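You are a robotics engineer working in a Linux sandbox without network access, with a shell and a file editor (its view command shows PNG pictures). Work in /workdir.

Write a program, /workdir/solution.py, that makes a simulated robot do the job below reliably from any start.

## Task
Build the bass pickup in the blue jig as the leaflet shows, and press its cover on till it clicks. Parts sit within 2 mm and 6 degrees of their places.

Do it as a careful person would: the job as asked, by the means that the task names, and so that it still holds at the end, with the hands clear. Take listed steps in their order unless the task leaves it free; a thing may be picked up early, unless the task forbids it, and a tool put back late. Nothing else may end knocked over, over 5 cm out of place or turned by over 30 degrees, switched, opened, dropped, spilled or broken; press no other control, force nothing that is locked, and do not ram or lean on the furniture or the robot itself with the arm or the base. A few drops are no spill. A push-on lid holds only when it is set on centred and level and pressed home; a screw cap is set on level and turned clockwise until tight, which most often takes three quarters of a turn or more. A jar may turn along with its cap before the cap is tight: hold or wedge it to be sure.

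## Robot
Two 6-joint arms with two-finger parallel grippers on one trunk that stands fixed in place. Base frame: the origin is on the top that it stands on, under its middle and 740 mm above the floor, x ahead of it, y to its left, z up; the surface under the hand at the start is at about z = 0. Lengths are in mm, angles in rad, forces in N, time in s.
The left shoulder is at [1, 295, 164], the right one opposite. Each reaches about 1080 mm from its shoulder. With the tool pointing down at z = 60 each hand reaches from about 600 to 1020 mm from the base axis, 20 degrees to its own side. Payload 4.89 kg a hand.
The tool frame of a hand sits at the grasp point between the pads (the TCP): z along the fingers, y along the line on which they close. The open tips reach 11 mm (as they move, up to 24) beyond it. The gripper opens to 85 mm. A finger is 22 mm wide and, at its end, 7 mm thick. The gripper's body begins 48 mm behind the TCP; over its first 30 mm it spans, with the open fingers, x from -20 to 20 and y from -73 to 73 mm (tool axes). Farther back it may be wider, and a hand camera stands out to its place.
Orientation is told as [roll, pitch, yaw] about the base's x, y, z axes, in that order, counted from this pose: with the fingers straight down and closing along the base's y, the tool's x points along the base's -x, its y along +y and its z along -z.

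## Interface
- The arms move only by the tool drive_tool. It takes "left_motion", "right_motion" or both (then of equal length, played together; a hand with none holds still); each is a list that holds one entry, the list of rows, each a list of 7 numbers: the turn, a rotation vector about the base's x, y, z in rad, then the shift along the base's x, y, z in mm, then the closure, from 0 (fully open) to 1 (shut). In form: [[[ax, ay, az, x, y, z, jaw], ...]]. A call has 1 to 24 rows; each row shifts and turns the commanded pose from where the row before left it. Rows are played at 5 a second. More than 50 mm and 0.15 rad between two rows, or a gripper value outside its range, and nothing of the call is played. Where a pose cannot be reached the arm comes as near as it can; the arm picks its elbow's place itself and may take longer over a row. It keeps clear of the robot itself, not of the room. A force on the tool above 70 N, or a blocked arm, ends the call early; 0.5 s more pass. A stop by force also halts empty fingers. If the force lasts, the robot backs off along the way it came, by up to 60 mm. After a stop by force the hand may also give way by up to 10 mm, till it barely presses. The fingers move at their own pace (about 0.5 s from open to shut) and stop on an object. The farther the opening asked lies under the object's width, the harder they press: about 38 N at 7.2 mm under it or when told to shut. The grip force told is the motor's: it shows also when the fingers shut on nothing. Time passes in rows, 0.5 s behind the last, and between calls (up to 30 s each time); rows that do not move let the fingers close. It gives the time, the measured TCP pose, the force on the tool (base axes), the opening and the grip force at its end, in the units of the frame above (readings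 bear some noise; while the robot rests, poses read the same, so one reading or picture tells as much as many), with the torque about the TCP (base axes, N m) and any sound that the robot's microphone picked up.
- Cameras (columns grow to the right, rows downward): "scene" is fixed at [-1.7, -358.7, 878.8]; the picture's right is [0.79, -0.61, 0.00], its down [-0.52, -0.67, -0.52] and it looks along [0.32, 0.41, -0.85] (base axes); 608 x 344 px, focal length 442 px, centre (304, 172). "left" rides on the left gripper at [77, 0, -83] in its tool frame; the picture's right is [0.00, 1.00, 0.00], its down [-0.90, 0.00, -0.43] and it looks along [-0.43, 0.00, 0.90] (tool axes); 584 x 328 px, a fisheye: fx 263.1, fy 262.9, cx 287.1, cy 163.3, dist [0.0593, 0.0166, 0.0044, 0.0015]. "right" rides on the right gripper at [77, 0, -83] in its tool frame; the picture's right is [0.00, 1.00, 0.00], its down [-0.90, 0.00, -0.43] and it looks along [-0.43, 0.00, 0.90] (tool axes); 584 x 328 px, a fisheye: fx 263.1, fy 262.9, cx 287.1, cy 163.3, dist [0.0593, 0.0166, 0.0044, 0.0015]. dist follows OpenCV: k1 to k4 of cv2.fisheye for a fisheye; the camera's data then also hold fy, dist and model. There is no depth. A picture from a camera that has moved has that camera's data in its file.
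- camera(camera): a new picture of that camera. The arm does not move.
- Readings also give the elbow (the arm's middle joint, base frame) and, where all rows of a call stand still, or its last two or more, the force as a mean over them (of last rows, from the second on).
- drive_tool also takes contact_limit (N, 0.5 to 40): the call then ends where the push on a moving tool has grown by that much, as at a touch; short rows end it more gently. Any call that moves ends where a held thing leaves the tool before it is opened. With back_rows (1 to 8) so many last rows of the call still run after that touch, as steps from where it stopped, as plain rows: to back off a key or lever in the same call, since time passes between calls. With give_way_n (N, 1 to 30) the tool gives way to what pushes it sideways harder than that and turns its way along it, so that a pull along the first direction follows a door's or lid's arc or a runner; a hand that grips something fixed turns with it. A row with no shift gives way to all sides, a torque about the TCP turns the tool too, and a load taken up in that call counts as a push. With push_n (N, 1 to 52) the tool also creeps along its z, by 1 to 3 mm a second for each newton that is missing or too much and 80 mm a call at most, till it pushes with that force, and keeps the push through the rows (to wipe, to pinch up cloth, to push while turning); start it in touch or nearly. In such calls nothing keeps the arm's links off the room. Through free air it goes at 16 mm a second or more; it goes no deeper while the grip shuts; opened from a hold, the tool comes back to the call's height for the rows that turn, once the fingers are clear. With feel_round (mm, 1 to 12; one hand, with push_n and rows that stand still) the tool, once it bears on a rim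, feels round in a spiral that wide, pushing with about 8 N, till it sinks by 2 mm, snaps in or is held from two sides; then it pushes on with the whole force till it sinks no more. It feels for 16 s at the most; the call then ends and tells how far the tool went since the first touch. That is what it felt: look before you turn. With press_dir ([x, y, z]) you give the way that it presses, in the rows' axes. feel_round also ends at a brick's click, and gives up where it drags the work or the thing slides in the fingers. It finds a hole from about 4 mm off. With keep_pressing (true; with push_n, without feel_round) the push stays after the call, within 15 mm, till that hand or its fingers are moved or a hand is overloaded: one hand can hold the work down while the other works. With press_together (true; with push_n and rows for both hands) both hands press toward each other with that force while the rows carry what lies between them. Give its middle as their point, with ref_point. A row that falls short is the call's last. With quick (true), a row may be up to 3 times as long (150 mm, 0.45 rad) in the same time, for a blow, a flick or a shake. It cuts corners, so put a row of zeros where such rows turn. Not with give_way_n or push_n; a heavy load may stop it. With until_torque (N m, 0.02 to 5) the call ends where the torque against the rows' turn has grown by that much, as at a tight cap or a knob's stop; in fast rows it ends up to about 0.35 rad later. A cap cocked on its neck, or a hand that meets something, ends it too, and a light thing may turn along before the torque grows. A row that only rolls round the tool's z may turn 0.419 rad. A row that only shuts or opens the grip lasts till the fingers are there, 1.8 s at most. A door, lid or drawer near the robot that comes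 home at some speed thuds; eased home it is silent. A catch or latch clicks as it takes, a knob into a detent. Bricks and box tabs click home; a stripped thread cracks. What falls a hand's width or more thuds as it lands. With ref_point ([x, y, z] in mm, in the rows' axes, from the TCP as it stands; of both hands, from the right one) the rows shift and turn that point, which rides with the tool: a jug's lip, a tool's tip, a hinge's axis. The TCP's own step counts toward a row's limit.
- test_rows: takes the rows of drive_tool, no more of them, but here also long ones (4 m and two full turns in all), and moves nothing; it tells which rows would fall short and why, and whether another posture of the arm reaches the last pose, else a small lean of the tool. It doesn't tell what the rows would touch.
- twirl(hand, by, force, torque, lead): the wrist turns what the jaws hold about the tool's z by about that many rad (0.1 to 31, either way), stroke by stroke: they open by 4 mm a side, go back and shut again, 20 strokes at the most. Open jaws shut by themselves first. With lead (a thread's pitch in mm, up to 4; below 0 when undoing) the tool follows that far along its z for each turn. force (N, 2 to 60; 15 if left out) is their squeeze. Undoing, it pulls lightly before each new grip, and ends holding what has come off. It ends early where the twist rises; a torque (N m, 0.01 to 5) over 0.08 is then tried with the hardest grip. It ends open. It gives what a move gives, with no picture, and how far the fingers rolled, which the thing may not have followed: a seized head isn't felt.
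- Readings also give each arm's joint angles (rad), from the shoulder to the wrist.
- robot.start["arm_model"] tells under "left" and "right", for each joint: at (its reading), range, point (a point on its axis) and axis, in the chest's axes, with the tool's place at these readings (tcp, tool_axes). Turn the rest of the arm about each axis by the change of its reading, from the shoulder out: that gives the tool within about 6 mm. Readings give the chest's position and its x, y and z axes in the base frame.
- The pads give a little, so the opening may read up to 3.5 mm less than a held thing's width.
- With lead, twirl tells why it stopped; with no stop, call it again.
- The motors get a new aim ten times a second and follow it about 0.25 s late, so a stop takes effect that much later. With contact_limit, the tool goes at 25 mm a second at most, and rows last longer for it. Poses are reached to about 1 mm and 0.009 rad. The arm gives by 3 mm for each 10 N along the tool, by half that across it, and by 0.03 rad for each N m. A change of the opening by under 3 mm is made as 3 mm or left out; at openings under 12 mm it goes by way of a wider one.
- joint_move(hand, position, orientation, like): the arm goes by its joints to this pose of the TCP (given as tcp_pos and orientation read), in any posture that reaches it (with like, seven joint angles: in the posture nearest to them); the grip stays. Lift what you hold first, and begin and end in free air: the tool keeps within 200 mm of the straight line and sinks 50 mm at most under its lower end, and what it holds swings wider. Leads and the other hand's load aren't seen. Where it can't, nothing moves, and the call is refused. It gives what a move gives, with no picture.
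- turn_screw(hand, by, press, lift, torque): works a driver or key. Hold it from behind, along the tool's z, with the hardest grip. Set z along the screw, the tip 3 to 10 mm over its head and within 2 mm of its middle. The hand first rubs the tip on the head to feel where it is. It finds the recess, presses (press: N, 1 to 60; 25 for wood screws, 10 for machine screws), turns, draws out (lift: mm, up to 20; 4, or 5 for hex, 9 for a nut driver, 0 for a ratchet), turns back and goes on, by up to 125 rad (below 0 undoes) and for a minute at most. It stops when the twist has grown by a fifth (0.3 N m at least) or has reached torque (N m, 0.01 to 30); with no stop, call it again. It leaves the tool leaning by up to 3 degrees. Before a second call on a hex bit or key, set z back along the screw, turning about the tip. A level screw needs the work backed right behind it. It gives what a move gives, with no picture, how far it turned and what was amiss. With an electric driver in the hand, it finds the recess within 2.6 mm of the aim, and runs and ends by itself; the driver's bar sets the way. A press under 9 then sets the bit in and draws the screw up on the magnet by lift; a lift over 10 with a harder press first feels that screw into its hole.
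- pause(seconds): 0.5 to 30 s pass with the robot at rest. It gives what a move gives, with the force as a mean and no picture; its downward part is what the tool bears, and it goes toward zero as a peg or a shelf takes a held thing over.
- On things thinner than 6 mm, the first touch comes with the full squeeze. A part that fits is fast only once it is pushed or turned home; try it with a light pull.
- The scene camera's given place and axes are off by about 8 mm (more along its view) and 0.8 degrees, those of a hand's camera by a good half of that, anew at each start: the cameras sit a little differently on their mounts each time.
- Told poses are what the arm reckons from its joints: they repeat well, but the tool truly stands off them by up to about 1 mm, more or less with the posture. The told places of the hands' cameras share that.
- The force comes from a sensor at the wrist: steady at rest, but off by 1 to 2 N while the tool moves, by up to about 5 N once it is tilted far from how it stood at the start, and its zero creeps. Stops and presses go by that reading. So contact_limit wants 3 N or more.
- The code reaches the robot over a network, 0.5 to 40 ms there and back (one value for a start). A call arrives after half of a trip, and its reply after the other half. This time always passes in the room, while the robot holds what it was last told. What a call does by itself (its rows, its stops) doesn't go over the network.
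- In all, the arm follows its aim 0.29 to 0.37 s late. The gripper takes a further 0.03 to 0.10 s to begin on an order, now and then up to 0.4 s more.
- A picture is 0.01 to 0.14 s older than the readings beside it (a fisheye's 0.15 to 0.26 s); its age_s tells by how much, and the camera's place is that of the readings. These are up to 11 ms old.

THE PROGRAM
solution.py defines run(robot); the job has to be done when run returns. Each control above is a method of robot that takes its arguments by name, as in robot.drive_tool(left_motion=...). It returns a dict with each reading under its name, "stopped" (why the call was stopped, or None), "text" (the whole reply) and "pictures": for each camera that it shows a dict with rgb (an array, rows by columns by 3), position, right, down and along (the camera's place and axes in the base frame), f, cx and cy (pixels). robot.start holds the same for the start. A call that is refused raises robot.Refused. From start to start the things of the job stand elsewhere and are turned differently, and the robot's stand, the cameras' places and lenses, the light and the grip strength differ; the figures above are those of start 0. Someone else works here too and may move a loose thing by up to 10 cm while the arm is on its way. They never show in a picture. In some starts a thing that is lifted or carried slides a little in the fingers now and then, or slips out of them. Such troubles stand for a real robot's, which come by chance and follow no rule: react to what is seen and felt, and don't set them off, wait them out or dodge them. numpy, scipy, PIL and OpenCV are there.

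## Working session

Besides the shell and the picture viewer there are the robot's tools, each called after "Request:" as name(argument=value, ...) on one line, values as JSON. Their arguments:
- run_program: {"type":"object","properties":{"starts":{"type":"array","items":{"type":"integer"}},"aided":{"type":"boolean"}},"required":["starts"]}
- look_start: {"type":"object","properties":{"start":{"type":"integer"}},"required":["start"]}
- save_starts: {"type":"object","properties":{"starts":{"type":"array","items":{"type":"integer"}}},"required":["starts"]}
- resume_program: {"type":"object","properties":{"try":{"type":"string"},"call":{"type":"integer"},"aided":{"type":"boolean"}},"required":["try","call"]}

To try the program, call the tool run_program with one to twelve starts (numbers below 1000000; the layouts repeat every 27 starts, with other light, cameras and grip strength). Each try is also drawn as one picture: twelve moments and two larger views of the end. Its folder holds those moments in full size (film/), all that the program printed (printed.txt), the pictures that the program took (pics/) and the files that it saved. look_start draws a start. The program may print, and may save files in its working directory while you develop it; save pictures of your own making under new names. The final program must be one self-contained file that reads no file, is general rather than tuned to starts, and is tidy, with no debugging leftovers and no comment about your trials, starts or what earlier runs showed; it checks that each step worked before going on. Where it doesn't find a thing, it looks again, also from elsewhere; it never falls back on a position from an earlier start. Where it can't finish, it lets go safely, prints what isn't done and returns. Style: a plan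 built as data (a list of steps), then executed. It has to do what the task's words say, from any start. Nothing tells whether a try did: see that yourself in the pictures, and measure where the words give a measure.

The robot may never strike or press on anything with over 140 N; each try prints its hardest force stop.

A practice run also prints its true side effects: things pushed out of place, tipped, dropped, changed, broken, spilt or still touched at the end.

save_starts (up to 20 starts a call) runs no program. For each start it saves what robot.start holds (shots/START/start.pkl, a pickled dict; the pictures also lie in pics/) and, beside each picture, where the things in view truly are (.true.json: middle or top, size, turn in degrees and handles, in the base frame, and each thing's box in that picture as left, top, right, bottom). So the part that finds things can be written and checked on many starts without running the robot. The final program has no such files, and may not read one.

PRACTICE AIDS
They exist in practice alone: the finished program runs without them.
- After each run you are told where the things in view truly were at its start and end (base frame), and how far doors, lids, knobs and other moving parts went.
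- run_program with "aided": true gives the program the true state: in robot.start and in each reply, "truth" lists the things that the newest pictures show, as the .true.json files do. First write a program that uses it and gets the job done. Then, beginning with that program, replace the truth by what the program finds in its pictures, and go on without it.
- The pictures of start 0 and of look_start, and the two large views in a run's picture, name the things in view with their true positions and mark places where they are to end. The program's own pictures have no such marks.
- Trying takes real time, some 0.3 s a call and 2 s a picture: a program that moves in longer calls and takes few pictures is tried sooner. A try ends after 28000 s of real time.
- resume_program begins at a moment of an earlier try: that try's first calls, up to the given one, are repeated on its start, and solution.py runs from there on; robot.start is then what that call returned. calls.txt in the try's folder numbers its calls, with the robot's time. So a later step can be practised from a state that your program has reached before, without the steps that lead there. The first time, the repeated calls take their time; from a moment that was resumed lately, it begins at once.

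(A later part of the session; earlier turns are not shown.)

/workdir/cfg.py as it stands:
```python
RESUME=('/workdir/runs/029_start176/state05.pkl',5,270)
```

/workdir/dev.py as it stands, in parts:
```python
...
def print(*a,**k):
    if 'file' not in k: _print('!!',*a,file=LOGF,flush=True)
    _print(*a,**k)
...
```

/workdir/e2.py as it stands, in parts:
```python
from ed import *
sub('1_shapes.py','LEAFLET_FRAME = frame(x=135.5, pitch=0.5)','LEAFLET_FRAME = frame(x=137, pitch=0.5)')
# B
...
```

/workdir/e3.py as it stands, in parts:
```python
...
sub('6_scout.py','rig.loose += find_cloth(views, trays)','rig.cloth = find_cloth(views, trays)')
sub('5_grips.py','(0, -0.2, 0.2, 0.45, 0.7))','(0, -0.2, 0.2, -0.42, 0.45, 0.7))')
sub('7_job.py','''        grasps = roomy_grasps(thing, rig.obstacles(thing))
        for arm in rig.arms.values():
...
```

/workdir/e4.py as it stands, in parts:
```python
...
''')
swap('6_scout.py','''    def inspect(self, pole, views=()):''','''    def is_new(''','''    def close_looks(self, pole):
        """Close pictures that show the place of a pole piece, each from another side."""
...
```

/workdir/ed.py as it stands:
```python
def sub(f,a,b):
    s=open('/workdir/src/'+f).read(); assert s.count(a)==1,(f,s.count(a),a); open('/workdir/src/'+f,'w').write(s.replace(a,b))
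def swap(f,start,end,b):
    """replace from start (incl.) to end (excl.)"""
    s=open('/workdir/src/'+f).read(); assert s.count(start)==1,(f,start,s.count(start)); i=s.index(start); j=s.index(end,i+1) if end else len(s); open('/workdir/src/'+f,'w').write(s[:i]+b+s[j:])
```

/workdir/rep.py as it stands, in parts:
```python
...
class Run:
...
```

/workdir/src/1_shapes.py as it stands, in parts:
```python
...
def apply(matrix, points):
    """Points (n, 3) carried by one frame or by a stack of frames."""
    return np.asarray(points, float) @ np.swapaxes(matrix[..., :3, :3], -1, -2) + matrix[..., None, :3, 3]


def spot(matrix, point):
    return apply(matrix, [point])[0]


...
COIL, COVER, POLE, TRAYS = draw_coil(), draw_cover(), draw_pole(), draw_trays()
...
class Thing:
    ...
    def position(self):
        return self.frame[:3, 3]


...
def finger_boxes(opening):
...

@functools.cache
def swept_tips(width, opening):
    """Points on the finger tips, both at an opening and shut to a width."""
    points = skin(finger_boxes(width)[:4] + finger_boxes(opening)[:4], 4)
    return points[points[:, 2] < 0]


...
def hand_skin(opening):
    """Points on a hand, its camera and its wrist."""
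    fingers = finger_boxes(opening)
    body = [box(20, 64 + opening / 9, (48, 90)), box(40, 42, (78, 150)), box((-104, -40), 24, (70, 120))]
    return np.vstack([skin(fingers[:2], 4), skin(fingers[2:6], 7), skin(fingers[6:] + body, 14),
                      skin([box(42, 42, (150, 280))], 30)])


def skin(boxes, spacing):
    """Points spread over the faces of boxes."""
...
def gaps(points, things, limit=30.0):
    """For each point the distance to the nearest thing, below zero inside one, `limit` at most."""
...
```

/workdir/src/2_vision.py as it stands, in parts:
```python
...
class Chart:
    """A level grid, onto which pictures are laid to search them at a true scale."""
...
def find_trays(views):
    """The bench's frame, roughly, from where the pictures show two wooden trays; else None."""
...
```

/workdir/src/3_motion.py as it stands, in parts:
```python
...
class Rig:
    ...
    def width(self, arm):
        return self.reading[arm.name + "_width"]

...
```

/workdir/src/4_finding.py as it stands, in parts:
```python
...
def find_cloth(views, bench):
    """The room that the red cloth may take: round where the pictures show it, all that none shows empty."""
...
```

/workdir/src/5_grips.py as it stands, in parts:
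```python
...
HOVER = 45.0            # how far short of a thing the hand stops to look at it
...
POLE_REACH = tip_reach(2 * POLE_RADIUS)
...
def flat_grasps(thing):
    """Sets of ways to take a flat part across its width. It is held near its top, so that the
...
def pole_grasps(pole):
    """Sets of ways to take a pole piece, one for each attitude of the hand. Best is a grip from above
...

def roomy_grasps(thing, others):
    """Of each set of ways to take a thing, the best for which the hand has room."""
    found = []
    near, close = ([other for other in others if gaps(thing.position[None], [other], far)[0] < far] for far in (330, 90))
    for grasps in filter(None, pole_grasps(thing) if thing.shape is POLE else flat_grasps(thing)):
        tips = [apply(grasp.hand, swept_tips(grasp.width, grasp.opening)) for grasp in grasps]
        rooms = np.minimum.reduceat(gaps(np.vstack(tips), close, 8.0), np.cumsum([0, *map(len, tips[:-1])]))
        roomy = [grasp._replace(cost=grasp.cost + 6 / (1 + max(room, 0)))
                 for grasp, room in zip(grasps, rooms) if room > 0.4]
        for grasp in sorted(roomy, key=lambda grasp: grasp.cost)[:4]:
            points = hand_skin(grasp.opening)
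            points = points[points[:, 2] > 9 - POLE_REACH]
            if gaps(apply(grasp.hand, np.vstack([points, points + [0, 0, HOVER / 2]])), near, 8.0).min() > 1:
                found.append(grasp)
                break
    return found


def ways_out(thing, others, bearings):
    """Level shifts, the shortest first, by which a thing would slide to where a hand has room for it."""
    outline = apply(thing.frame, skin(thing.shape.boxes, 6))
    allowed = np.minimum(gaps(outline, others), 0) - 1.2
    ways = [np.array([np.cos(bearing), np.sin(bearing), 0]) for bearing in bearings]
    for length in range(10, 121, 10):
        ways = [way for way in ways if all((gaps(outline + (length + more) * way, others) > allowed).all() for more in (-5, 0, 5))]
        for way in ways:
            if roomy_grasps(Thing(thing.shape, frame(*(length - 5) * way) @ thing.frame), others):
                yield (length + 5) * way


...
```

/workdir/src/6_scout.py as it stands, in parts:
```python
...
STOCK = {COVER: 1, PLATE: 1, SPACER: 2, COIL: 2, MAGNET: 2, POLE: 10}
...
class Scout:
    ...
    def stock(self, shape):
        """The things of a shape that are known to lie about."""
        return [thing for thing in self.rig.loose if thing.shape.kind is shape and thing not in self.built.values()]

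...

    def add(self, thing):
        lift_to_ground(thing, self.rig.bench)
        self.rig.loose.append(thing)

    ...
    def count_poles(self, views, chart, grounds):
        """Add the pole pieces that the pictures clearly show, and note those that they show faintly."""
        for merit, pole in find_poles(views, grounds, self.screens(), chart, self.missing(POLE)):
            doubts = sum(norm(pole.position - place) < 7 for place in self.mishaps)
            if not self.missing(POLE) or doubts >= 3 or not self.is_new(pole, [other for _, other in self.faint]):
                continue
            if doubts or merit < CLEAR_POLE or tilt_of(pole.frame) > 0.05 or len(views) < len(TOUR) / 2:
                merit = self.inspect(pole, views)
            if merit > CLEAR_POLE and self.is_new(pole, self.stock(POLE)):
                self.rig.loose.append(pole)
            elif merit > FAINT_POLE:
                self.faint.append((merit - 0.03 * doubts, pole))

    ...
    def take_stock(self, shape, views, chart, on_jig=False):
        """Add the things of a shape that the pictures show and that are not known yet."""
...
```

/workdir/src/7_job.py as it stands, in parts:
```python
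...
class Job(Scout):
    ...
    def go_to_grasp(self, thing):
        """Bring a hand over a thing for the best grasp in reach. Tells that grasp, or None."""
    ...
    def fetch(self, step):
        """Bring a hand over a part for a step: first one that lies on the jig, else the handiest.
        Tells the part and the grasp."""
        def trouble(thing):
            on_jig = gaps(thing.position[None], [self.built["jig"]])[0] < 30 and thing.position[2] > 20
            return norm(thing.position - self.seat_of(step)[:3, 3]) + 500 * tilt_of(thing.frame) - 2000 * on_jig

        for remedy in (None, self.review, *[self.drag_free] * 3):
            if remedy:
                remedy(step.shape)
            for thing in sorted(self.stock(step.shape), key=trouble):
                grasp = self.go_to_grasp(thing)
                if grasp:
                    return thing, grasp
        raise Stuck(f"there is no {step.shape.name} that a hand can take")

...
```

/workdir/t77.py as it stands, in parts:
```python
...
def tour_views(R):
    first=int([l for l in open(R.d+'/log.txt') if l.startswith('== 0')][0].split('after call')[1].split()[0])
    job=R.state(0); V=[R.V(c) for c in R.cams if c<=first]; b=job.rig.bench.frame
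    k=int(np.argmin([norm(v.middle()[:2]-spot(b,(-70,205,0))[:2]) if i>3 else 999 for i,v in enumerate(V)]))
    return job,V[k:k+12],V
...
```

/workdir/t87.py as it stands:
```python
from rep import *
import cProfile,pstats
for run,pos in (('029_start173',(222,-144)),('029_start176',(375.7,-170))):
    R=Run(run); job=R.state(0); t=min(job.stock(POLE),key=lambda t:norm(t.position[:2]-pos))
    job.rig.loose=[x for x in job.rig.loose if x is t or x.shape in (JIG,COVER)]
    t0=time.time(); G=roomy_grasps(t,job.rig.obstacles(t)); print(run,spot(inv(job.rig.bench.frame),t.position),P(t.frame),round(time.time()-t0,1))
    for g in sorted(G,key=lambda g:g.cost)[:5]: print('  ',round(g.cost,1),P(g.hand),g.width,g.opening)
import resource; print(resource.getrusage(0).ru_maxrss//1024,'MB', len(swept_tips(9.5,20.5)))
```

```bash
cd /workdir && export OMP_NUM_THREADS=1 OPENBLAS_NUM_THREADS=1; python - <<'EOF'
from ed import *
swap('1_shapes.py',"def swept_tips(width, opening):","@functools.cache\ndef hand_skin",'''def swept_tips(width, opening, spacing=4):
    """Points on the ends of the fingers, both at an opening and shut to a width."""
    points = skin(finger_boxes(width)[:4] + finger_boxes(opening)[:4], spacing)
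    return points[points[:, 2] < 0]


''')
swap('5_grips.py',"def roomy_grasps(","def ways_out",'''def rooms_for(grasps, things, spacing):
    """Those of the grasps for which the ends of the fingers have room, each with how much."""
    if not grasps:
        return []
    tips = [apply(grasp.hand, swept_tips(grasp.width, grasp.opening, spacing)) for grasp in grasps]
    rooms = np.minimum.reduceat(gaps(np.vstack(tips), things, 8.0), np.cumsum([0, *map(len, tips[:-1])]))
    return [(grasp, room) for grasp, room in zip(grasps, rooms) if room > 0.4]


def roomy_grasps(thing, others):
    """Of each set of ways to take a thing, the best for which the hand has room."""
    found = []
    near, close = ([other for other in others if gaps(thing.position[None], [other], far)[0] < far] for far in (330, 90))
    for grasps in pole_grasps(thing) if thing.shape is POLE else flat_grasps(thing):
        likely = sorted((grasp.cost + 6 / (1 + room), k, grasp) for k, (grasp, room) in enumerate(rooms_for(grasps, close, 12)))
        roomy = [grasp._replace(cost=grasp.cost + 6 / (1 + room))
                 for grasp, room in rooms_for([grasp for *_, grasp in likely[:60]], close, 4)]
        for grasp in sorted(roomy, key=lambda grasp: grasp.cost)[:4]:
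            points = hand_skin(grasp.opening)
            points = points[points[:, 2] > 9 - POLE_REACH]
            if gaps(apply(grasp.hand, np.vstack([points, points + [0, 0, HOVER / 2]])), near, 8.0).min() > 1:
                found.append(grasp)
                break
    return found


''')
EOF
sed -i 's/len(swept_tips(9.5,20.5))/len(swept_tips(9.5,20.5,12))/' t87.py; python -u t87.py; timeout 200 python -u t51.py 029_start176 | tail -8;  timeout 200 python -u t51.py 029_start173 | tail -9
```

```text
029_start173 [-143.   -229.13    4.75] [ 222.06 -144.26    4.75  -67.73   90.      0.  ] 0.7
029_start176 [  54.24 -314.41    4.75] [ 375.68 -170.19    4.75  -87.99   90.      0.  ] 2.3
   33.6 [ 375.68 -170.15   27.97    0.    -22.92  -92.01] 9.5 20.5
   34.6 [ 375.79 -166.96   27.37    0.    -28.65  -92.01] 9.5 20.5
183 MB 120
    right [ 375.68 -170.19    4.75  -87.99   90.      0.  ] hand [-22.62   0.     3.24   0.    61.35 180.  ] 9.5 20.5 48.2 False
    set down
    right [164.92  78.84   4.75  43.52  90.     0.  ] hand [-16.88  -0.    22.15  -0.   -26.97  -0.  ] 9.5 20.5 16.2 False
    set down
    right [214.9   80.13   9.5    0.     0.   -43.52] hand [ 0.    0.   28.9   0.    0.   -1.48] 9.5 20.5 0.9 True
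near pole piece 5 334 7.3
    right [421.36 -59.59   8.45  -0.36   0.26  91.34] hand [  0.    -0.    30.55   0.     0.   180.  ] 56.6 68.6 2.1 True
cover 352 0.3
    DRAG [ 222.06 -144.26    4.75  -67.73   90.      0.  ] [-10.61  10.6    0.  ]
    right [ 211.45 -133.66    4.75  -67.73   90.      0.  ] hand [-21.4   0.  -13.    0.  -90.    0. ] 9.5 16.0 33.1 False
    set down
    right [239.98  24.88   4.75 -90.03  90.     0.  ] hand [-16.88  -0.    22.15   0.   -26.97  -0.  ] 9.5 20.5 16.2 False
    set down
    right [264.97  54.89   9.5    0.     0.    90.03] hand [ 0.    0.   28.9   0.    0.   -0.03] 9.5 20.5 0.9 True
near pole piece 5 323 6.2
    right [ 467.74 -120.16    8.07    0.07    0.04   89.95] hand [  0.     0.    30.55   0.     0.   180.  ] 56.6 68.6 2.4 True
cover 342 0.3
```

```bash
cd /workdir && export OMP_NUM_THREADS=1 OPENBLAS_NUM_THREADS=1; cat > t88.py <<'EOF'
from t77 import *
import resource
def mb(t): print(t,resource.getrusage(0).ru_maxrss//1024,round(time.process_time(),1),flush=True)
mb('import')
R=Run('029_start176'); job,views,V=tour_views(R); mb('views')
b=job.rig.bench; find_trays(V); mb('trays')
find_cloth(views,b); mb('cloth')
job.rig.loose=[job.built['jig']]
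for shape in STOCK:
    job.look_at=lambda *a,**k: []
    job.take_stock(shape, views, Chart(spot(b.frame, (-50, -220, 0))[:2], (240, 190), 2)); mb(shape.name)
EOF
python t88.py
```

```text
import 90 0.3
views 207 0.8
trays 211 1.0
cloth 230 1.4
cover 230 5.8
baseplate 239 9.7
spacer 255 13.8
coil 255 18.1
magnet 260 21.8
pole piece 338 29.6
```

```bash
cd /workdir && export OMP_NUM_THREADS=1 OPENBLAS_NUM_THREADS=1; python - <<'EOF'
from ed import *
sub('7_job.py','''            for thing in sorted(self.stock(step.shape), key=trouble):
                grasp = self.go_to_grasp(thing)
''','''            for thing in sorted(self.stock(step.shape), key=trouble):
                grasp = self.go_to_grasp(thing) if self.mishaps_at(thing) < 4 else None
''')
sub('6_scout.py',"            doubts = sum(norm(pole.position - place) < 7 for place in self.mishaps)\n","            doubts = self.mishaps_at(pole)\n")
sub('6_scout.py',"    def add(self, thing):","""    def mishaps_at(self, thing):
        return sum(norm(thing.position - place) < 7 for place in self.mishaps)

    def add(self, thing):""")
EOF
timeout 200 python -u t51.py 017_start101 | tail -2; echo 'STOP_AT=99; DROPS=(2,1)' > cfg.py; python build.py dev.py cfg.py; rm -rf src_old9; cp -r src src_old9
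```

```text
    right [ 467.84 -119.67    7.97   -0.01    0.39   89.88] hand [ -0.    -0.    30.55   0.     0.   180.  ] 56.6 63.1 2.4 True
cover 330 0.3
2365 lines
```

Request:
run_program(starts=[203,200,213,197,193,207,209,214,201,205])

```text
start 203: the program ran to its end; ended at 1099 s after 732 calls; force stops 0; side effects: none; picture: runs/031_start203/film.png
truly, at the start (base frame, mm): blue pickup jig middle [269.0, 170.0, 17.0], turned -10.0 degrees; brass baseplate middle [403.0, 350.0, 25.0], turned -89.0 degrees; white spacer frame middle [290.0, 347.0, 18.0], turned -89.0 degrees; grey magnet bar middle [208.0, 345.0, 18.0], turned -89.0 degrees; copper-wound coil middle [317.0, -22.0, 15.0], turned -90.0 degrees; white spacer frame middle [334.0, 348.0, 18.0], turned -89.0 degrees; grey magnet bar middle [250.0, 346.0, 18.0], turned -89.0 degrees; copper-wound coil middle [359.0, -61.0, 15.0], turned -89.0 degrees; steel pole piece middle [318.0, -114.0, 18.0], turned -19.0 degrees; steel pole piece middle [302.0, -162.0, 10.0], turned 28.0 degrees; steel pole piece middle [153.0, -63.0, 10.0], turned 106.0 degrees; steel pole piece middle [166.0, -126.0, 10.0], turned -134.0 degrees; steel pole piece middle [213.0, -96.0, 18.0], turned 55.0 degrees; steel pole piece middle [167.0, 16.0, 10.0], turned -139.0 degrees; steel pole piece middle [374.0, -171.0, 5.0], turned -3.0 degrees; steel pole piece middle [254.0, -64.0, 18.0], turned -179.0 degrees
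truly, at the end (base frame, mm): blue pickup jig middle [269.0, 170.0, 17.0], turned -10.0 degrees; brass baseplate middle [269.0, 171.0, 38.0], turned -10.0 degrees; white spacer frame middle [271.0, 183.0, 34.0], turned -10.0 degrees; grey magnet bar middle [268.0, 158.0, 34.0], turned -9.0 degrees; copper-wound coil middle [272.0, 183.0, 43.0], turned -10.0 degrees; white spacer frame middle [267.0, 159.0, 34.0], turned -10.0 degrees; grey magnet bar middle [271.0, 183.0, 34.0], turned -10.0 degrees; copper-wound coil middle [268.0, 158.0, 43.0], turned -9.0 degrees; steel pole piece middle [290.0, 180.0, 46.0], turned -29.0 degrees; steel pole piece middle [250.0, 161.0, 46.0], turned 109.0 degrees; steel pole piece middle [272.0, 183.0, 46.0], turned 74.0 degrees; steel pole piece middle [232.0, 164.0, 46.0], turned -144.0 degrees; steel pole piece middle [268.0, 158.0, 46.0], turned 137.0 degrees; steel pole piece middle [237.0, 189.0, 46.0], turned -104.0 degrees; steel pole piece middle [304.0, 152.0, 46.0], turned 135.0 degrees; steel pole piece middle [254.0, 186.0, 46.0], turned 172.0 degrees
far coil: the coil slipped out of the fingers
near coil: the coil is no longer where it was
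near coil: the coil slipped out of the fingers
far pole piece 5: the pole piece slipped out of the fingers
near pole piece 3: the pole piece is no longer where it was
The pickup is built and its cover is on.

start 200: the program ran to its end; ended at 974 s after 715 calls; force stops 0; side effects: none; picture: runs/031_start200/film.png
truly, at the start (base frame, mm): blue pickup jig middle [360.0, 85.0, 17.0], turned -90.0 degrees; brass baseplate middle [460.0, 290.0, 25.0], turned -90.0 degrees; white spacer frame middle [347.0, 290.0, 18.0], turned -90.0 degrees; grey magnet bar middle [265.0, 290.0, 18.0], turned -90.0 degrees; copper-wound coil middle [366.0, -87.0, 15.0], turned -89.0 degrees; white spacer frame middle [391.0, 290.0, 18.0], turned -90.0 degrees; grey magnet bar middle [307.0, 290.0, 18.0], turned -90.0 degrees; copper-wound coil middle [405.0, -120.0, 15.0], turned -90.0 degrees; steel pole piece middle [310.0, -28.0, 10.0], turned -92.0 degrees; steel pole piece middle [397.0, -39.0, 18.0], turned 2.0 degrees; steel pole piece middle [322.0, -202.0, 18.0], turned 177.0 degrees; steel pole piece middle [270.0, -234.0, 10.0], turned -24.0 degrees; steel pole piece middle [221.0, -167.0, 10.0], turned -83.0 degrees; steel pole piece middle [414.0, -203.0, 18.0], turned -92.0 degrees; steel pole piece middle [300.0, -88.0, 18.0], turned -180.0 degrees; steel pole piece middle [222.0, -145.0, 5.0], turned -24.0 degrees
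truly, at the end (base frame, mm): blue pickup jig middle [360.0, 85.0, 17.0], turned -90.0 degrees; brass baseplate middle [361.0, 86.0, 38.0], turned -90.0 degrees; white spacer frame middle [348.0, 86.0, 34.0], turned -90.0 degrees; grey magnet bar middle [349.0, 86.0, 34.0], turned -90.0 degrees; copper-wound coil middle [373.0, 86.0, 43.0], turned -90.0 degrees; white spacer frame middle [373.0, 86.0, 34.0], turned -90.0 degrees; grey magnet bar middle [374.0, 86.0, 34.0], turned -90.0 degrees; copper-wound coil middle [348.0, 86.0, 43.0], turned -90.0 degrees; steel pole piece middle [373.0, 104.0, 46.0], turned -92.0 degrees; steel pole piece middle [373.0, 122.0, 46.0], turned 3.0 degrees; steel pole piece middle [373.0, 50.0, 46.0], turned 171.0 degrees; steel pole piece middle [348.0, 86.0, 46.0], turned -24.0 degrees; steel pole piece middle [349.0, 122.0, 46.0], turned -83.0 degrees; steel pole piece middle [373.0, 68.0, 46.0], turned -92.0 degrees; steel pole piece middle [373.0, 86.0, 46.0], turned 180.0 degrees; steel pole piece middle [348.0, 51.0, 46.0], turned -165.0 degrees
far coil: the coil slipped out of the fingers
near coil: the coil slipped out of the fingers
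far pole piece 5: the pole piece slipped out of the fingers
near pole piece 5: the hand met something before it got to the pole piece
The pickup is built and its cover is on.

start 213: the program ran to its end; ended at 1206 s after 816 calls; force stops 0; side effects: none; picture: runs/031_start213/film.png
truly, at the start (base frame, mm): blue pickup jig middle [278.0, 138.0, 17.0], turned 73.0 degrees; brass baseplate middle [466.0, 394.0, 18.0], turned 178.0 degrees; white spacer frame middle [297.0, 340.0, 18.0], turned -90.0 degrees; grey magnet bar middle [215.0, 340.0, 18.0], turned -90.0 degrees; copper-wound coil middle [303.0, -70.0, 15.0], turned -90.0 degrees; white spacer frame middle [341.0, 340.0, 18.0], turned -90.0 degrees; grey magnet bar middle [257.0, 340.0, 18.0], turned -90.0 degrees; copper-wound coil middle [355.0, -70.0, 15.0], turned -90.0 degrees; steel pole piece middle [173.0, 3.0, 10.0], turned -39.0 degrees; steel pole piece middle [294.0, -168.0, 10.0], turned 171.0 degrees; steel pole piece middle [209.0, -196.0, 10.0], turned 175.0 degrees; steel pole piece middle [150.0, -63.0, 10.0], turned 160.0 degrees; steel pole piece middle [44.0, -209.0, 10.0], turned -19.0 degrees; steel pole piece middle [186.0, -39.0, 18.0], turned -62.0 degrees; steel pole piece middle [313.0, 19.0, 10.0], turned 30.0 degrees; steel pole piece middle [272.0, -198.0, 10.0], turned 127.0 degrees
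truly, at the end (base frame, mm): blue pickup jig middle [278.0, 138.0, 17.0], turned 73.0 degrees; brass baseplate middle [278.0, 139.0, 38.0], turned -107.0 degrees; white spacer frame middle [265.0, 143.0, 34.0], turned -107.0 degrees; grey magnet bar middle [290.0, 136.0, 34.0], turned -107.0 degrees; copper-wound coil middle [265.0, 142.0, 43.0], turned -107.0 degrees; white spacer frame middle [290.0, 135.0, 34.0], turned -107.0 degrees; grey magnet bar middle [266.0, 144.0, 34.0], turned -108.0 degrees; copper-wound coil middle [289.0, 135.0, 43.0], turned -107.0 degrees; steel pole piece middle [255.0, 108.0, 46.0], turned -55.0 degrees; steel pole piece middle [260.0, 125.0, 46.0], turned -56.0 degrees; steel pole piece middle [290.0, 135.0, 46.0], turned 40.0 degrees; black pickup cover middle [278.0, 139.0, 42.0], turned -107.0 degrees
near spacer: the spacer slipped out of the fingers
near coil: the fingers missed the coil
near coil: the coil slipped out of the fingers
near pole piece 2: the pole piece slipped out of the fingers
cover: the cover slipped out of the fingers
The pickup is built and its cover is on.

start 197: the program ran to its end; ended at 1065 s after 752 calls; force stops 0; side effects: none; picture: runs/031_start197/film.png
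truly, at the start (base frame, mm): blue pickup jig middle [303.0, -104.0, 17.0], turned 107.0 degrees; brass baseplate middle [460.0, 90.0, 25.0], turned -90.0 degrees; white spacer frame middle [347.0, 90.0, 18.0], turned -90.0 degrees; grey magnet bar middle [265.0, 90.0, 18.0], turned -90.0 degrees; copper-wound coil middle [353.0, -320.0, 15.0], turned -90.0 degrees; white spacer frame middle [391.0, 90.0, 18.0], turned -90.0 degrees; grey magnet bar middle [307.0, 90.0, 18.0], turned -90.0 degrees; copper-wound coil middle [405.0, -320.0, 15.0], turned -90.0 degrees; steel pole piece middle [472.0, -221.0, 10.0], turned -125.0 degrees; steel pole piece middle [338.0, -224.0, 5.0], turned -1.0 degrees; steel pole piece middle [207.0, -357.0, 10.0], turned -38.0 degrees; steel pole piece middle [202.0, -318.0, 10.0], turned 144.0 degrees; steel pole piece middle [313.0, -463.0, 10.0], turned 164.0 degrees; steel pole piece middle [300.0, -256.0, 18.0], turned 180.0 degrees; steel pole piece middle [241.0, -221.0, 10.0], turned 3.0 degrees; steel pole piece middle [253.0, -428.0, 10.0], turned 24.0 degrees
truly, at the end (base frame, mm): blue pickup jig middle [303.0, -104.0, 17.0], turned 107.0 degrees; brass baseplate middle [304.0, -105.0, 38.0], turned -73.0 degrees; white spacer frame middle [292.0, -109.0, 34.0], turned -73.0 degrees; grey magnet bar middle [292.0, -109.0, 34.0], turned -74.0 degrees; copper-wound coil middle [291.0, -109.0, 43.0], turned -73.0 degrees; white spacer frame middle [316.0, -101.0, 34.0], turned -73.0 degrees; grey magnet bar middle [316.0, -100.0, 34.0], turned -73.0 degrees; copper-wound coil middle [316.0, -101.0, 43.0], turned -73.0 degrees; steel pole piece middle [292.0, -109.0, 46.0], turned -108.0 degrees; steel pole piece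 middle [306.0, -67.0, 46.0], turned 95.0 degrees; steel pole piece middle [326.0, -136.0, 46.0], turned -111.0 degrees; steel pole piece middle [282.0, -74.0, 46.0], turned -154.0 degrees; steel pole piece middle [311.0, -84.0, 46.0], turned 160.0 degrees; steel pole piece middle [297.0, -126.0, 46.0], turned 174.0 degrees; steel pole piece middle [302.0, -143.0, 46.0], turned -2.0 degrees; steel pole piece middle [321.0, -119.0, 46.0], turned -5.0 degrees
baseplate: the baseplate slipped out of the fingers
far spacer: the spacer slipped out of the fingers
near pole piece 5: the pole piece slipped out of the fingers
The pickup is built and its cover is on.

start 193: the program ran to its end; ended at 1218 s after 631 calls; force stops 0; side effects: none; picture: runs/031_start193/film.png
truly, at the start (base frame, mm): blue pickup jig middle [326.0, -35.0, 17.0], turned -165.0 degrees; brass baseplate middle [460.0, 140.0, 25.0], turned -90.0 degrees; white spacer frame middle [347.0, 140.0, 18.0], turned -90.0 degrees; grey magnet bar middle [265.0, 140.0, 18.0], turned -90.0 degrees; copper-wound coil middle [353.0, -270.0, 15.0], turned -90.0 degrees; white spacer frame middle [391.0, 140.0, 18.0], turned -90.0 degrees; grey magnet bar middle [307.0, 140.0, 18.0], turned -90.0 degrees; copper-wound coil middle [405.0, -270.0, 15.0], turned -90.0 degrees; steel pole piece middle [388.0, -369.0, 10.0], turned -90.0 degrees; steel pole piece middle [293.0, -171.0, 10.0], turned 36.0 degrees; steel pole piece middle [201.0, -347.0, 10.0], turned -125.0 degrees; steel pole piece middle [173.0, -412.0, 10.0], turned 136.0 degrees; steel pole piece middle [330.0, -399.0, 10.0], turned 41.0 degrees; steel pole piece middle [262.0, -169.0, 5.0], turned 180.0 degrees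; steel pole piece middle [354.0, -354.0, 18.0], turned -69.0 degrees; steel pole piece middle [295.0, -412.0, 10.0], turned 153.0 degrees
truly, at the end (base frame, mm): blue pickup jig middle [326.0, -35.0, 17.0], turned -165.0 degrees; brass baseplate middle [361.0, -112.0, 10.0], turned 14.0 degrees; white spacer frame middle [332.0, -46.0, 38.0], turned -165.0 degrees; grey magnet bar middle [265.0, 140.0, 18.0], turned -90.0 degrees; copper-wound coil middle [353.0, -270.0, 15.0], turned -90.0 degrees; white spacer frame middle [323.0, -46.0, 31.0], turned 15.0 degrees; grey magnet bar middle [307.0, 140.0, 18.0], turned -90.0 degrees; copper-wound coil middle [405.0, -270.0, 15.0], turned -90.0 degrees; steel pole piece middle [388.0, -369.0, 10.0], turned -90.0 degrees; steel pole piece middle [293.0, -171.0, 10.0], turned 36.0 degrees; steel pole piece middle [201.0, -347.0, 10.0], turned -125.0 degrees; steel pole piece middle [173.0, -412.0, 10.0], turned 136.0 degrees; steel pole piece middle [330.0, -399.0, 10.0], turned 41.0 degrees; steel pole piece middle [262.0, -169.0, 5.0], turned 180.0 degrees; steel pole piece middle [354.0, -354.0, 18.0], turned -69.0 degrees; steel pole piece middle [295.0, -412.0, 10.0], turned 153.0 degrees
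baseplate: the baseplate slipped out of the fingers
far spacer: the spacer slipped out of the fingers
far spacer: the spacer is no longer where it was
far spacer: the spacer is not in its seat
far spacer: the spacer is not in its seat
far spacer: the fingers missed the spacer
far spacer: the spacer is not in its seat
far spacer: the spacer is not in its seat
far spacer: the spacer is not in its seat
far spacer: the spacer is not in its seat
far spacer: the spacer is no longer where it was
Stopped: there is no spacer that a hand can take
Not done: far spacer, near spacer, far magnet, near magnet, far coil, near coil, far pole piece 1, far pole piece 2, far pole piece 3, far pole piece 4, far pole piece 5, near pole piece 1, near pole piece 2, near pole piece 3, near pole piece 4, near pole piece 5, cover

start 207: the program ran to its end; ended at 1096 s after 783 calls; force stops 0; side effects: none; picture: runs/031_start207/film.png
truly, at the start (base frame, mm): blue pickup jig middle [310.0, 135.0, 17.0], turned -90.0 degrees; brass baseplate middle [449.0, 416.0, 18.0], turned -13.0 degrees; white spacer frame middle [297.0, 340.0, 18.0], turned -90.0 degrees; grey magnet bar middle [215.0, 340.0, 18.0], turned -90.0 degrees; copper-wound coil middle [303.0, -70.0, 15.0], turned -90.0 degrees; white spacer frame middle [341.0, 340.0, 18.0], turned -90.0 degrees; grey magnet bar middle [257.0, 340.0, 18.0], turned -90.0 degrees; copper-wound coil middle [355.0, -70.0, 15.0], turned -90.0 degrees; steel pole piece middle [244.0, 24.0, 10.0], turned -149.0 degrees; steel pole piece middle [315.0, -161.0, 10.0], turned 176.0 degrees; steel pole piece middle [148.0, -131.0, 10.0], turned -159.0 degrees; steel pole piece middle [233.0, -215.0, 10.0], turned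 -121.0 degrees; steel pole piece middle [153.0, -82.0, 10.0], turned -105.0 degrees; steel pole piece middle [154.0, -52.0, 10.0], turned -39.0 degrees; steel pole piece middle [329.0, 25.0, 5.0], turned -180.0 degrees; steel pole piece middle [250.0, -70.0, 18.0], turned -180.0 degrees
truly, at the end (base frame, mm): blue pickup jig middle [310.0, 135.0, 17.0], turned -90.0 degrees; brass baseplate middle [311.0, 135.0, 38.0], turned 90.0 degrees; white spacer frame middle [298.0, 135.0, 34.0], turned -90.0 degrees; grey magnet bar middle [298.0, 135.0, 34.0], turned -90.0 degrees; copper-wound coil middle [324.0, 134.0, 43.0], turned -90.0 degrees; white spacer frame middle [324.0, 135.0, 34.0], turned -90.0 degrees; grey magnet bar middle [324.0, 135.0, 34.0], turned -90.0 degrees; copper-wound coil middle [299.0, 134.0, 43.0], turned -90.0 degrees; steel pole piece middle [324.0, 170.0, 46.0], turned -149.0 degrees; steel pole piece middle [324.0, 134.0, 46.0], turned -39.0 degrees; steel pole piece middle [299.0, 99.0, 46.0], turned 169.0 degrees; steel pole piece middle [324.0, 152.0, 46.0], turned 180.0 degrees; steel pole piece middle [299.0, 153.0, 46.0], turned 11.0 degrees; black pickup cover middle [311.0, 135.0, 42.0], turned -90.0 degrees
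baseplate: the baseplate slipped out of the fingers
baseplate: the baseplate is not in its seat
near pole piece 1: the pole piece slipped out of the fingers
cover: the cover slipped out of the fingers
The pickup is built and its cover is on.

start 209: the program ran to its end; ended at 1027 s after 697 calls; force stops 0; side effects: none; picture: runs/031_start209/film.png
truly, at the start (base frame, mm): blue pickup jig middle [307.0, 85.0, 17.0], turned 47.0 degrees; brass baseplate middle [505.0, 378.0, 17.0], turned 140.0 degrees; white spacer frame middle [347.0, 290.0, 18.0], turned -90.0 degrees; grey magnet bar middle [265.0, 290.0, 18.0], turned -90.0 degrees; copper-wound coil middle [353.0, -120.0, 15.0], turned -90.0 degrees; white spacer frame middle [391.0, 290.0, 18.0], turned -90.0 degrees; grey magnet bar middle [307.0, 290.0, 18.0], turned -90.0 degrees; copper-wound coil middle [405.0, -120.0, 15.0], turned -90.0 degrees; steel pole piece middle [330.0, -45.0, 18.0], turned 165.0 degrees; steel pole piece middle [260.0, -88.0, 18.0], turned -180.0 degrees; steel pole piece middle [195.0, -225.0, 10.0], turned -12.0 degrees; steel pole piece middle [425.0, -25.0, 10.0], turned 83.0 degrees; steel pole piece middle [384.0, -213.0, 10.0], turned -8.0 degrees; steel pole piece middle [240.0, -256.0, 10.0], turned -4.0 degrees; steel pole piece middle [233.0, -224.0, 10.0], turned -103.0 degrees; steel pole piece middle [200.0, -153.0, 10.0], turned 132.0 degrees
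truly, at the end (base frame, mm): blue pickup jig middle [307.0, 85.0, 17.0], turned 47.0 degrees; brass baseplate middle [308.0, 85.0, 38.0], turned -133.0 degrees; white spacer frame middle [299.0, 93.0, 34.0], turned 47.0 degrees; grey magnet bar middle [299.0, 94.0, 34.0], turned -133.0 degrees; copper-wound coil middle [299.0, 94.0, 43.0], turned -133.0 degrees; white spacer frame middle [317.0, 77.0, 34.0], turned -133.0 degrees; copper-wound coil middle [318.0, 76.0, 43.0], turned 47.0 degrees; steel pole piece middle [275.0, 67.0, 46.0], turned 169.0 degrees; steel pole piece middle [287.0, 81.0, 46.0], turned -178.0 degrees; steel pole piece middle [300.0, 94.0, 46.0], turned 84.0 degrees; black pickup cover middle [308.0, 85.0, 42.0], turned 47.0 degrees
far spacer: the spacer slipped out of the fingers
near coil: the coil is no longer where it was
near pole piece 5: the pole piece slipped out of the fingers
cover: the cover slipped out of the fingers
The pickup is built and its cover is on.

start 214: the program ran to its end; ended at 1106 s after 820 calls; force stops 0; side effects: none; picture: runs/031_start214/film.png
truly, at the start (base frame, mm): blue pickup jig middle [310.0, 135.0, 17.0], turned -90.0 degrees; brass baseplate middle [410.0, 340.0, 25.0], turned -90.0 degrees; white spacer frame middle [297.0, 340.0, 18.0], turned -90.0 degrees; grey magnet bar middle [215.0, 340.0, 18.0], turned -90.0 degrees; copper-wound coil middle [303.0, -70.0, 15.0], turned -90.0 degrees; white spacer frame middle [341.0, 340.0, 18.0], turned -90.0 degrees; grey magnet bar middle [257.0, 340.0, 18.0], turned -90.0 degrees; copper-wound coil middle [355.0, -70.0, 15.0], turned -90.0 degrees; steel pole piece middle [239.0, 30.0, 10.0], turned -74.0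 degrees; steel pole piece middle [297.0, -153.0, 18.0], turned -98.0 degrees; steel pole piece middle [161.0, -129.0, 5.0], turned 115.0 degrees; steel pole piece middle [168.0, -167.0, 10.0], turned -148.0 degrees; steel pole piece middle [186.0, -65.0, 18.0], turned 31.0 degrees; steel pole piece middle [250.0, -6.0, 18.0], turned -180.0 degrees; steel pole piece middle [185.0, 14.0, 18.0], turned -147.0 degrees; steel pole piece middle [250.0, -70.0, 18.0], turned -180.0 degrees
truly, at the end (base frame, mm): blue pickup jig middle [310.0, 135.0, 17.0], turned -90.0 degrees; brass baseplate middle [310.0, 135.0, 38.0], turned -90.0 degrees; white spacer frame middle [323.0, 134.0, 34.0], turned -90.0 degrees; grey magnet bar middle [298.0, 135.0, 34.0], turned -90.0 degrees; copper-wound coil middle [323.0, 135.0, 43.0], turned -90.0 degrees; white spacer frame middle [298.0, 135.0, 34.0], turned -90.0 degrees; grey magnet bar middle [324.0, 135.0, 34.0], turned -90.0 degrees; copper-wound coil middle [298.0, 135.0, 43.0], turned -90.0 degrees; steel pole piece middle [323.0, 171.0, 46.0], turned -75.0 degrees; steel pole piece middle [298.0, 171.0, 46.0], turned -98.0 degrees; steel pole piece middle [297.0, 98.0, 46.0], turned -146.0 degrees; steel pole piece middle [298.0, 135.0, 46.0], turned -103.0 degrees; steel pole piece middle [323.0, 117.0, 46.0], turned 33.0 degrees; steel pole piece middle [297.0, 117.0, 46.0], turned -147.0 degrees; steel pole piece middle [323.0, 153.0, 46.0], turned -146.0 degrees; steel pole piece middle [323.0, 135.0, 46.0], turned -179.0 degrees
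far coil: the coil slipped out of the fingers
far pole piece 2: the pole piece slipped out of the fingers
near pole piece 4: the pole piece slipped out of the fingers
near pole piece 4: the pole piece slipped out of the fingers
cover: the cover slipped out of the fingers
The pickup is built and its cover is on.

start 201: the program ran to its end; ended at 6 s after 3 calls; force stops 0; side effects: none; picture: runs/031_start201/film.png
truly, at the start (base frame, mm): blue pickup jig middle [408.0, 88.0, 17.0], turned -106.0 degrees; brass baseplate middle [460.0, 290.0, 25.0], turned -90.0 degrees; white spacer frame middle [347.0, 290.0, 18.0], turned -90.0 degrees; grey magnet bar middle [265.0, 290.0, 18.0], turned -90.0 degrees; copper-wound coil middle [353.0, -91.0, 15.0], turned 99.0 degrees; white spacer frame middle [391.0, 290.0, 18.0], turned -90.0 degrees; grey magnet bar middle [307.0, 290.0, 18.0], turned -90.0 degrees; copper-wound coil middle [405.0, -120.0, 15.0], turned -90.0 degrees; steel pole piece middle [358.0, -215.0, 10.0], turned 39.0 degrees; steel pole piece middle [391.0, -211.0, 9.0], turned -139.0 degrees; steel pole piece middle [321.0, -250.0, 10.0], turned 128.0 degrees; steel pole piece middle [225.0, -242.0, 10.0], turned -38.0 degrees; steel pole piece middle [206.0, -202.0, 10.0], turned -78.0 degrees; steel pole piece middle [253.0, -25.0, 5.0], turned -178.0 degrees; steel pole piece middle [478.0, -115.0, 18.0], turned -79.0 degrees; steel pole piece middle [170.0, -249.0, 10.0], turned -141.0 degrees
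truly, at the end (base frame, mm): blue pickup jig middle [408.0, 88.0, 17.0], turned -106.0 degrees; brass baseplate middle [460.0, 290.0, 25.0], turned -90.0 degrees; white spacer frame middle [347.0, 290.0, 18.0], turned -90.0 degrees; grey magnet bar middle [265.0, 290.0, 18.0], turned -90.0 degrees; copper-wound coil middle [353.0, -91.0, 15.0], turned 99.0 degrees; white spacer frame middle [391.0, 290.0, 18.0], turned -90.0 degrees; grey magnet bar middle [307.0, 290.0, 18.0], turned -90.0 degrees; copper-wound coil middle [405.0, -120.0, 15.0], turned -90.0 degrees; steel pole piece middle [358.0, -215.0, 10.0], turned 39.0 degrees; steel pole piece middle [391.0, -211.0, 9.0], turned -139.0 degrees; steel pole piece middle [321.0, -250.0, 10.0], turned 128.0 degrees; steel pole piece middle [225.0, -242.0, 10.0], turned -38.0 degrees; steel pole piece middle [206.0, -202.0, 10.0], turned -78.0 degrees; steel pole piece middle [253.0, -25.0, 5.0], turned -178.0 degrees; steel pole piece middle [478.0, -115.0, 18.0], turned -79.0 degrees; steel pole piece middle [170.0, -249.0, 10.0], turned -141.0 degrees
Stopped: the right arm could not come out from under the shelf
Not done: baseplate, far spacer, near spacer, far magnet, near magnet, far coil, near coil, far pole piece 1, far pole piece 2, far pole piece 3, far pole piece 4, far pole piece 5, near pole piece 1, near pole piece 2, near pole piece 3, near pole piece 4, near pole piece 5, cover

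start 205: the program ran to its end; ended at 333 s after 214 calls; force stops 0; side effects: none; picture: runs/031_start205/film.png
truly, at the start (base frame, mm): blue pickup jig middle [310.0, 135.0, 17.0], turned -90.0 degrees; brass baseplate middle [410.0, 340.0, 25.0], turned -90.0 degrees; white spacer frame middle [297.0, 340.0, 18.0], turned -90.0 degrees; grey magnet bar middle [215.0, 340.0, 18.0], turned -90.0 degrees; copper-wound coil middle [303.0, -70.0, 15.0], turned -90.0 degrees; white spacer frame middle [341.0, 340.0, 18.0], turned -90.0 degrees; grey magnet bar middle [257.0, 340.0, 18.0], turned -90.0 degrees; copper-wound coil middle [343.0, -134.0, 15.0], turned 89.0 degrees; steel pole piece middle [427.0, -153.0, 18.0], turned -34.0 degrees; steel pole piece middle [180.0, 30.0, 10.0], turned -18.0 degrees; steel pole piece middle [193.0, -166.0, 10.0], turned 35.0 degrees; steel pole piece middle [280.0, -169.0, 10.0], turned -90.0 degrees; steel pole piece middle [260.0, -219.0, 10.0], turned -23.0 degrees; steel pole piece middle [226.0, 30.0, 10.0], turned -138.0 degrees; steel pole piece middle [344.0, 12.0, 18.0], turned 131.0 degrees; steel pole piece middle [227.0, -162.0, 10.0], turned -44.0 degrees
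truly, at the end (base frame, mm): blue pickup jig middle [310.0, 135.0, 17.0], turned -90.0 degrees; brass baseplate middle [310.0, 135.0, 38.0], turned -90.0 degrees; white spacer frame middle [298.0, 136.0, 34.0], turned -90.0 degrees; grey magnet bar middle [323.0, 135.0, 34.0], turned -90.0 degrees; copper-wound coil middle [303.0, -70.0, 15.0], turned -90.0 degrees; white spacer frame middle [323.0, 135.0, 34.0], turned -90.0 degrees; grey magnet bar middle [323.0, 242.0, 3.0], turned -6.0 degrees; copper-wound coil middle [343.0, -134.0, 15.0], turned 89.0 degrees; steel pole piece middle [427.0, -153.0, 18.0], turned -34.0 degrees; steel pole piece middle [180.0, 30.0, 10.0], turned -18.0 degrees; steel pole piece middle [193.0, -166.0, 10.0], turned 35.0 degrees; steel pole piece middle [280.0, -169.0, 10.0], turned -90.0 degrees; steel pole piece middle [260.0, -219.0, 10.0], turned -23.0 degrees; steel pole piece middle [226.0, 30.0, 10.0], turned -138.0 degrees; steel pole piece middle [344.0, 12.0, 18.0], turned 131.0 degrees; steel pole piece middle [227.0, -162.0, 10.0], turned -44.0 degrees
far magnet: the magnet slipped out of the fingers
Stopped: there is no magnet that a hand can take
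Not done: near magnet, far coil, near coil, far pole piece 1, far pole piece 2, far pole piece 3, far pole piece 4, far pole piece 5, near pole piece 1, near pole piece 2, near pole piece 3, near pole piece 4, near pole piece 5, cover
```

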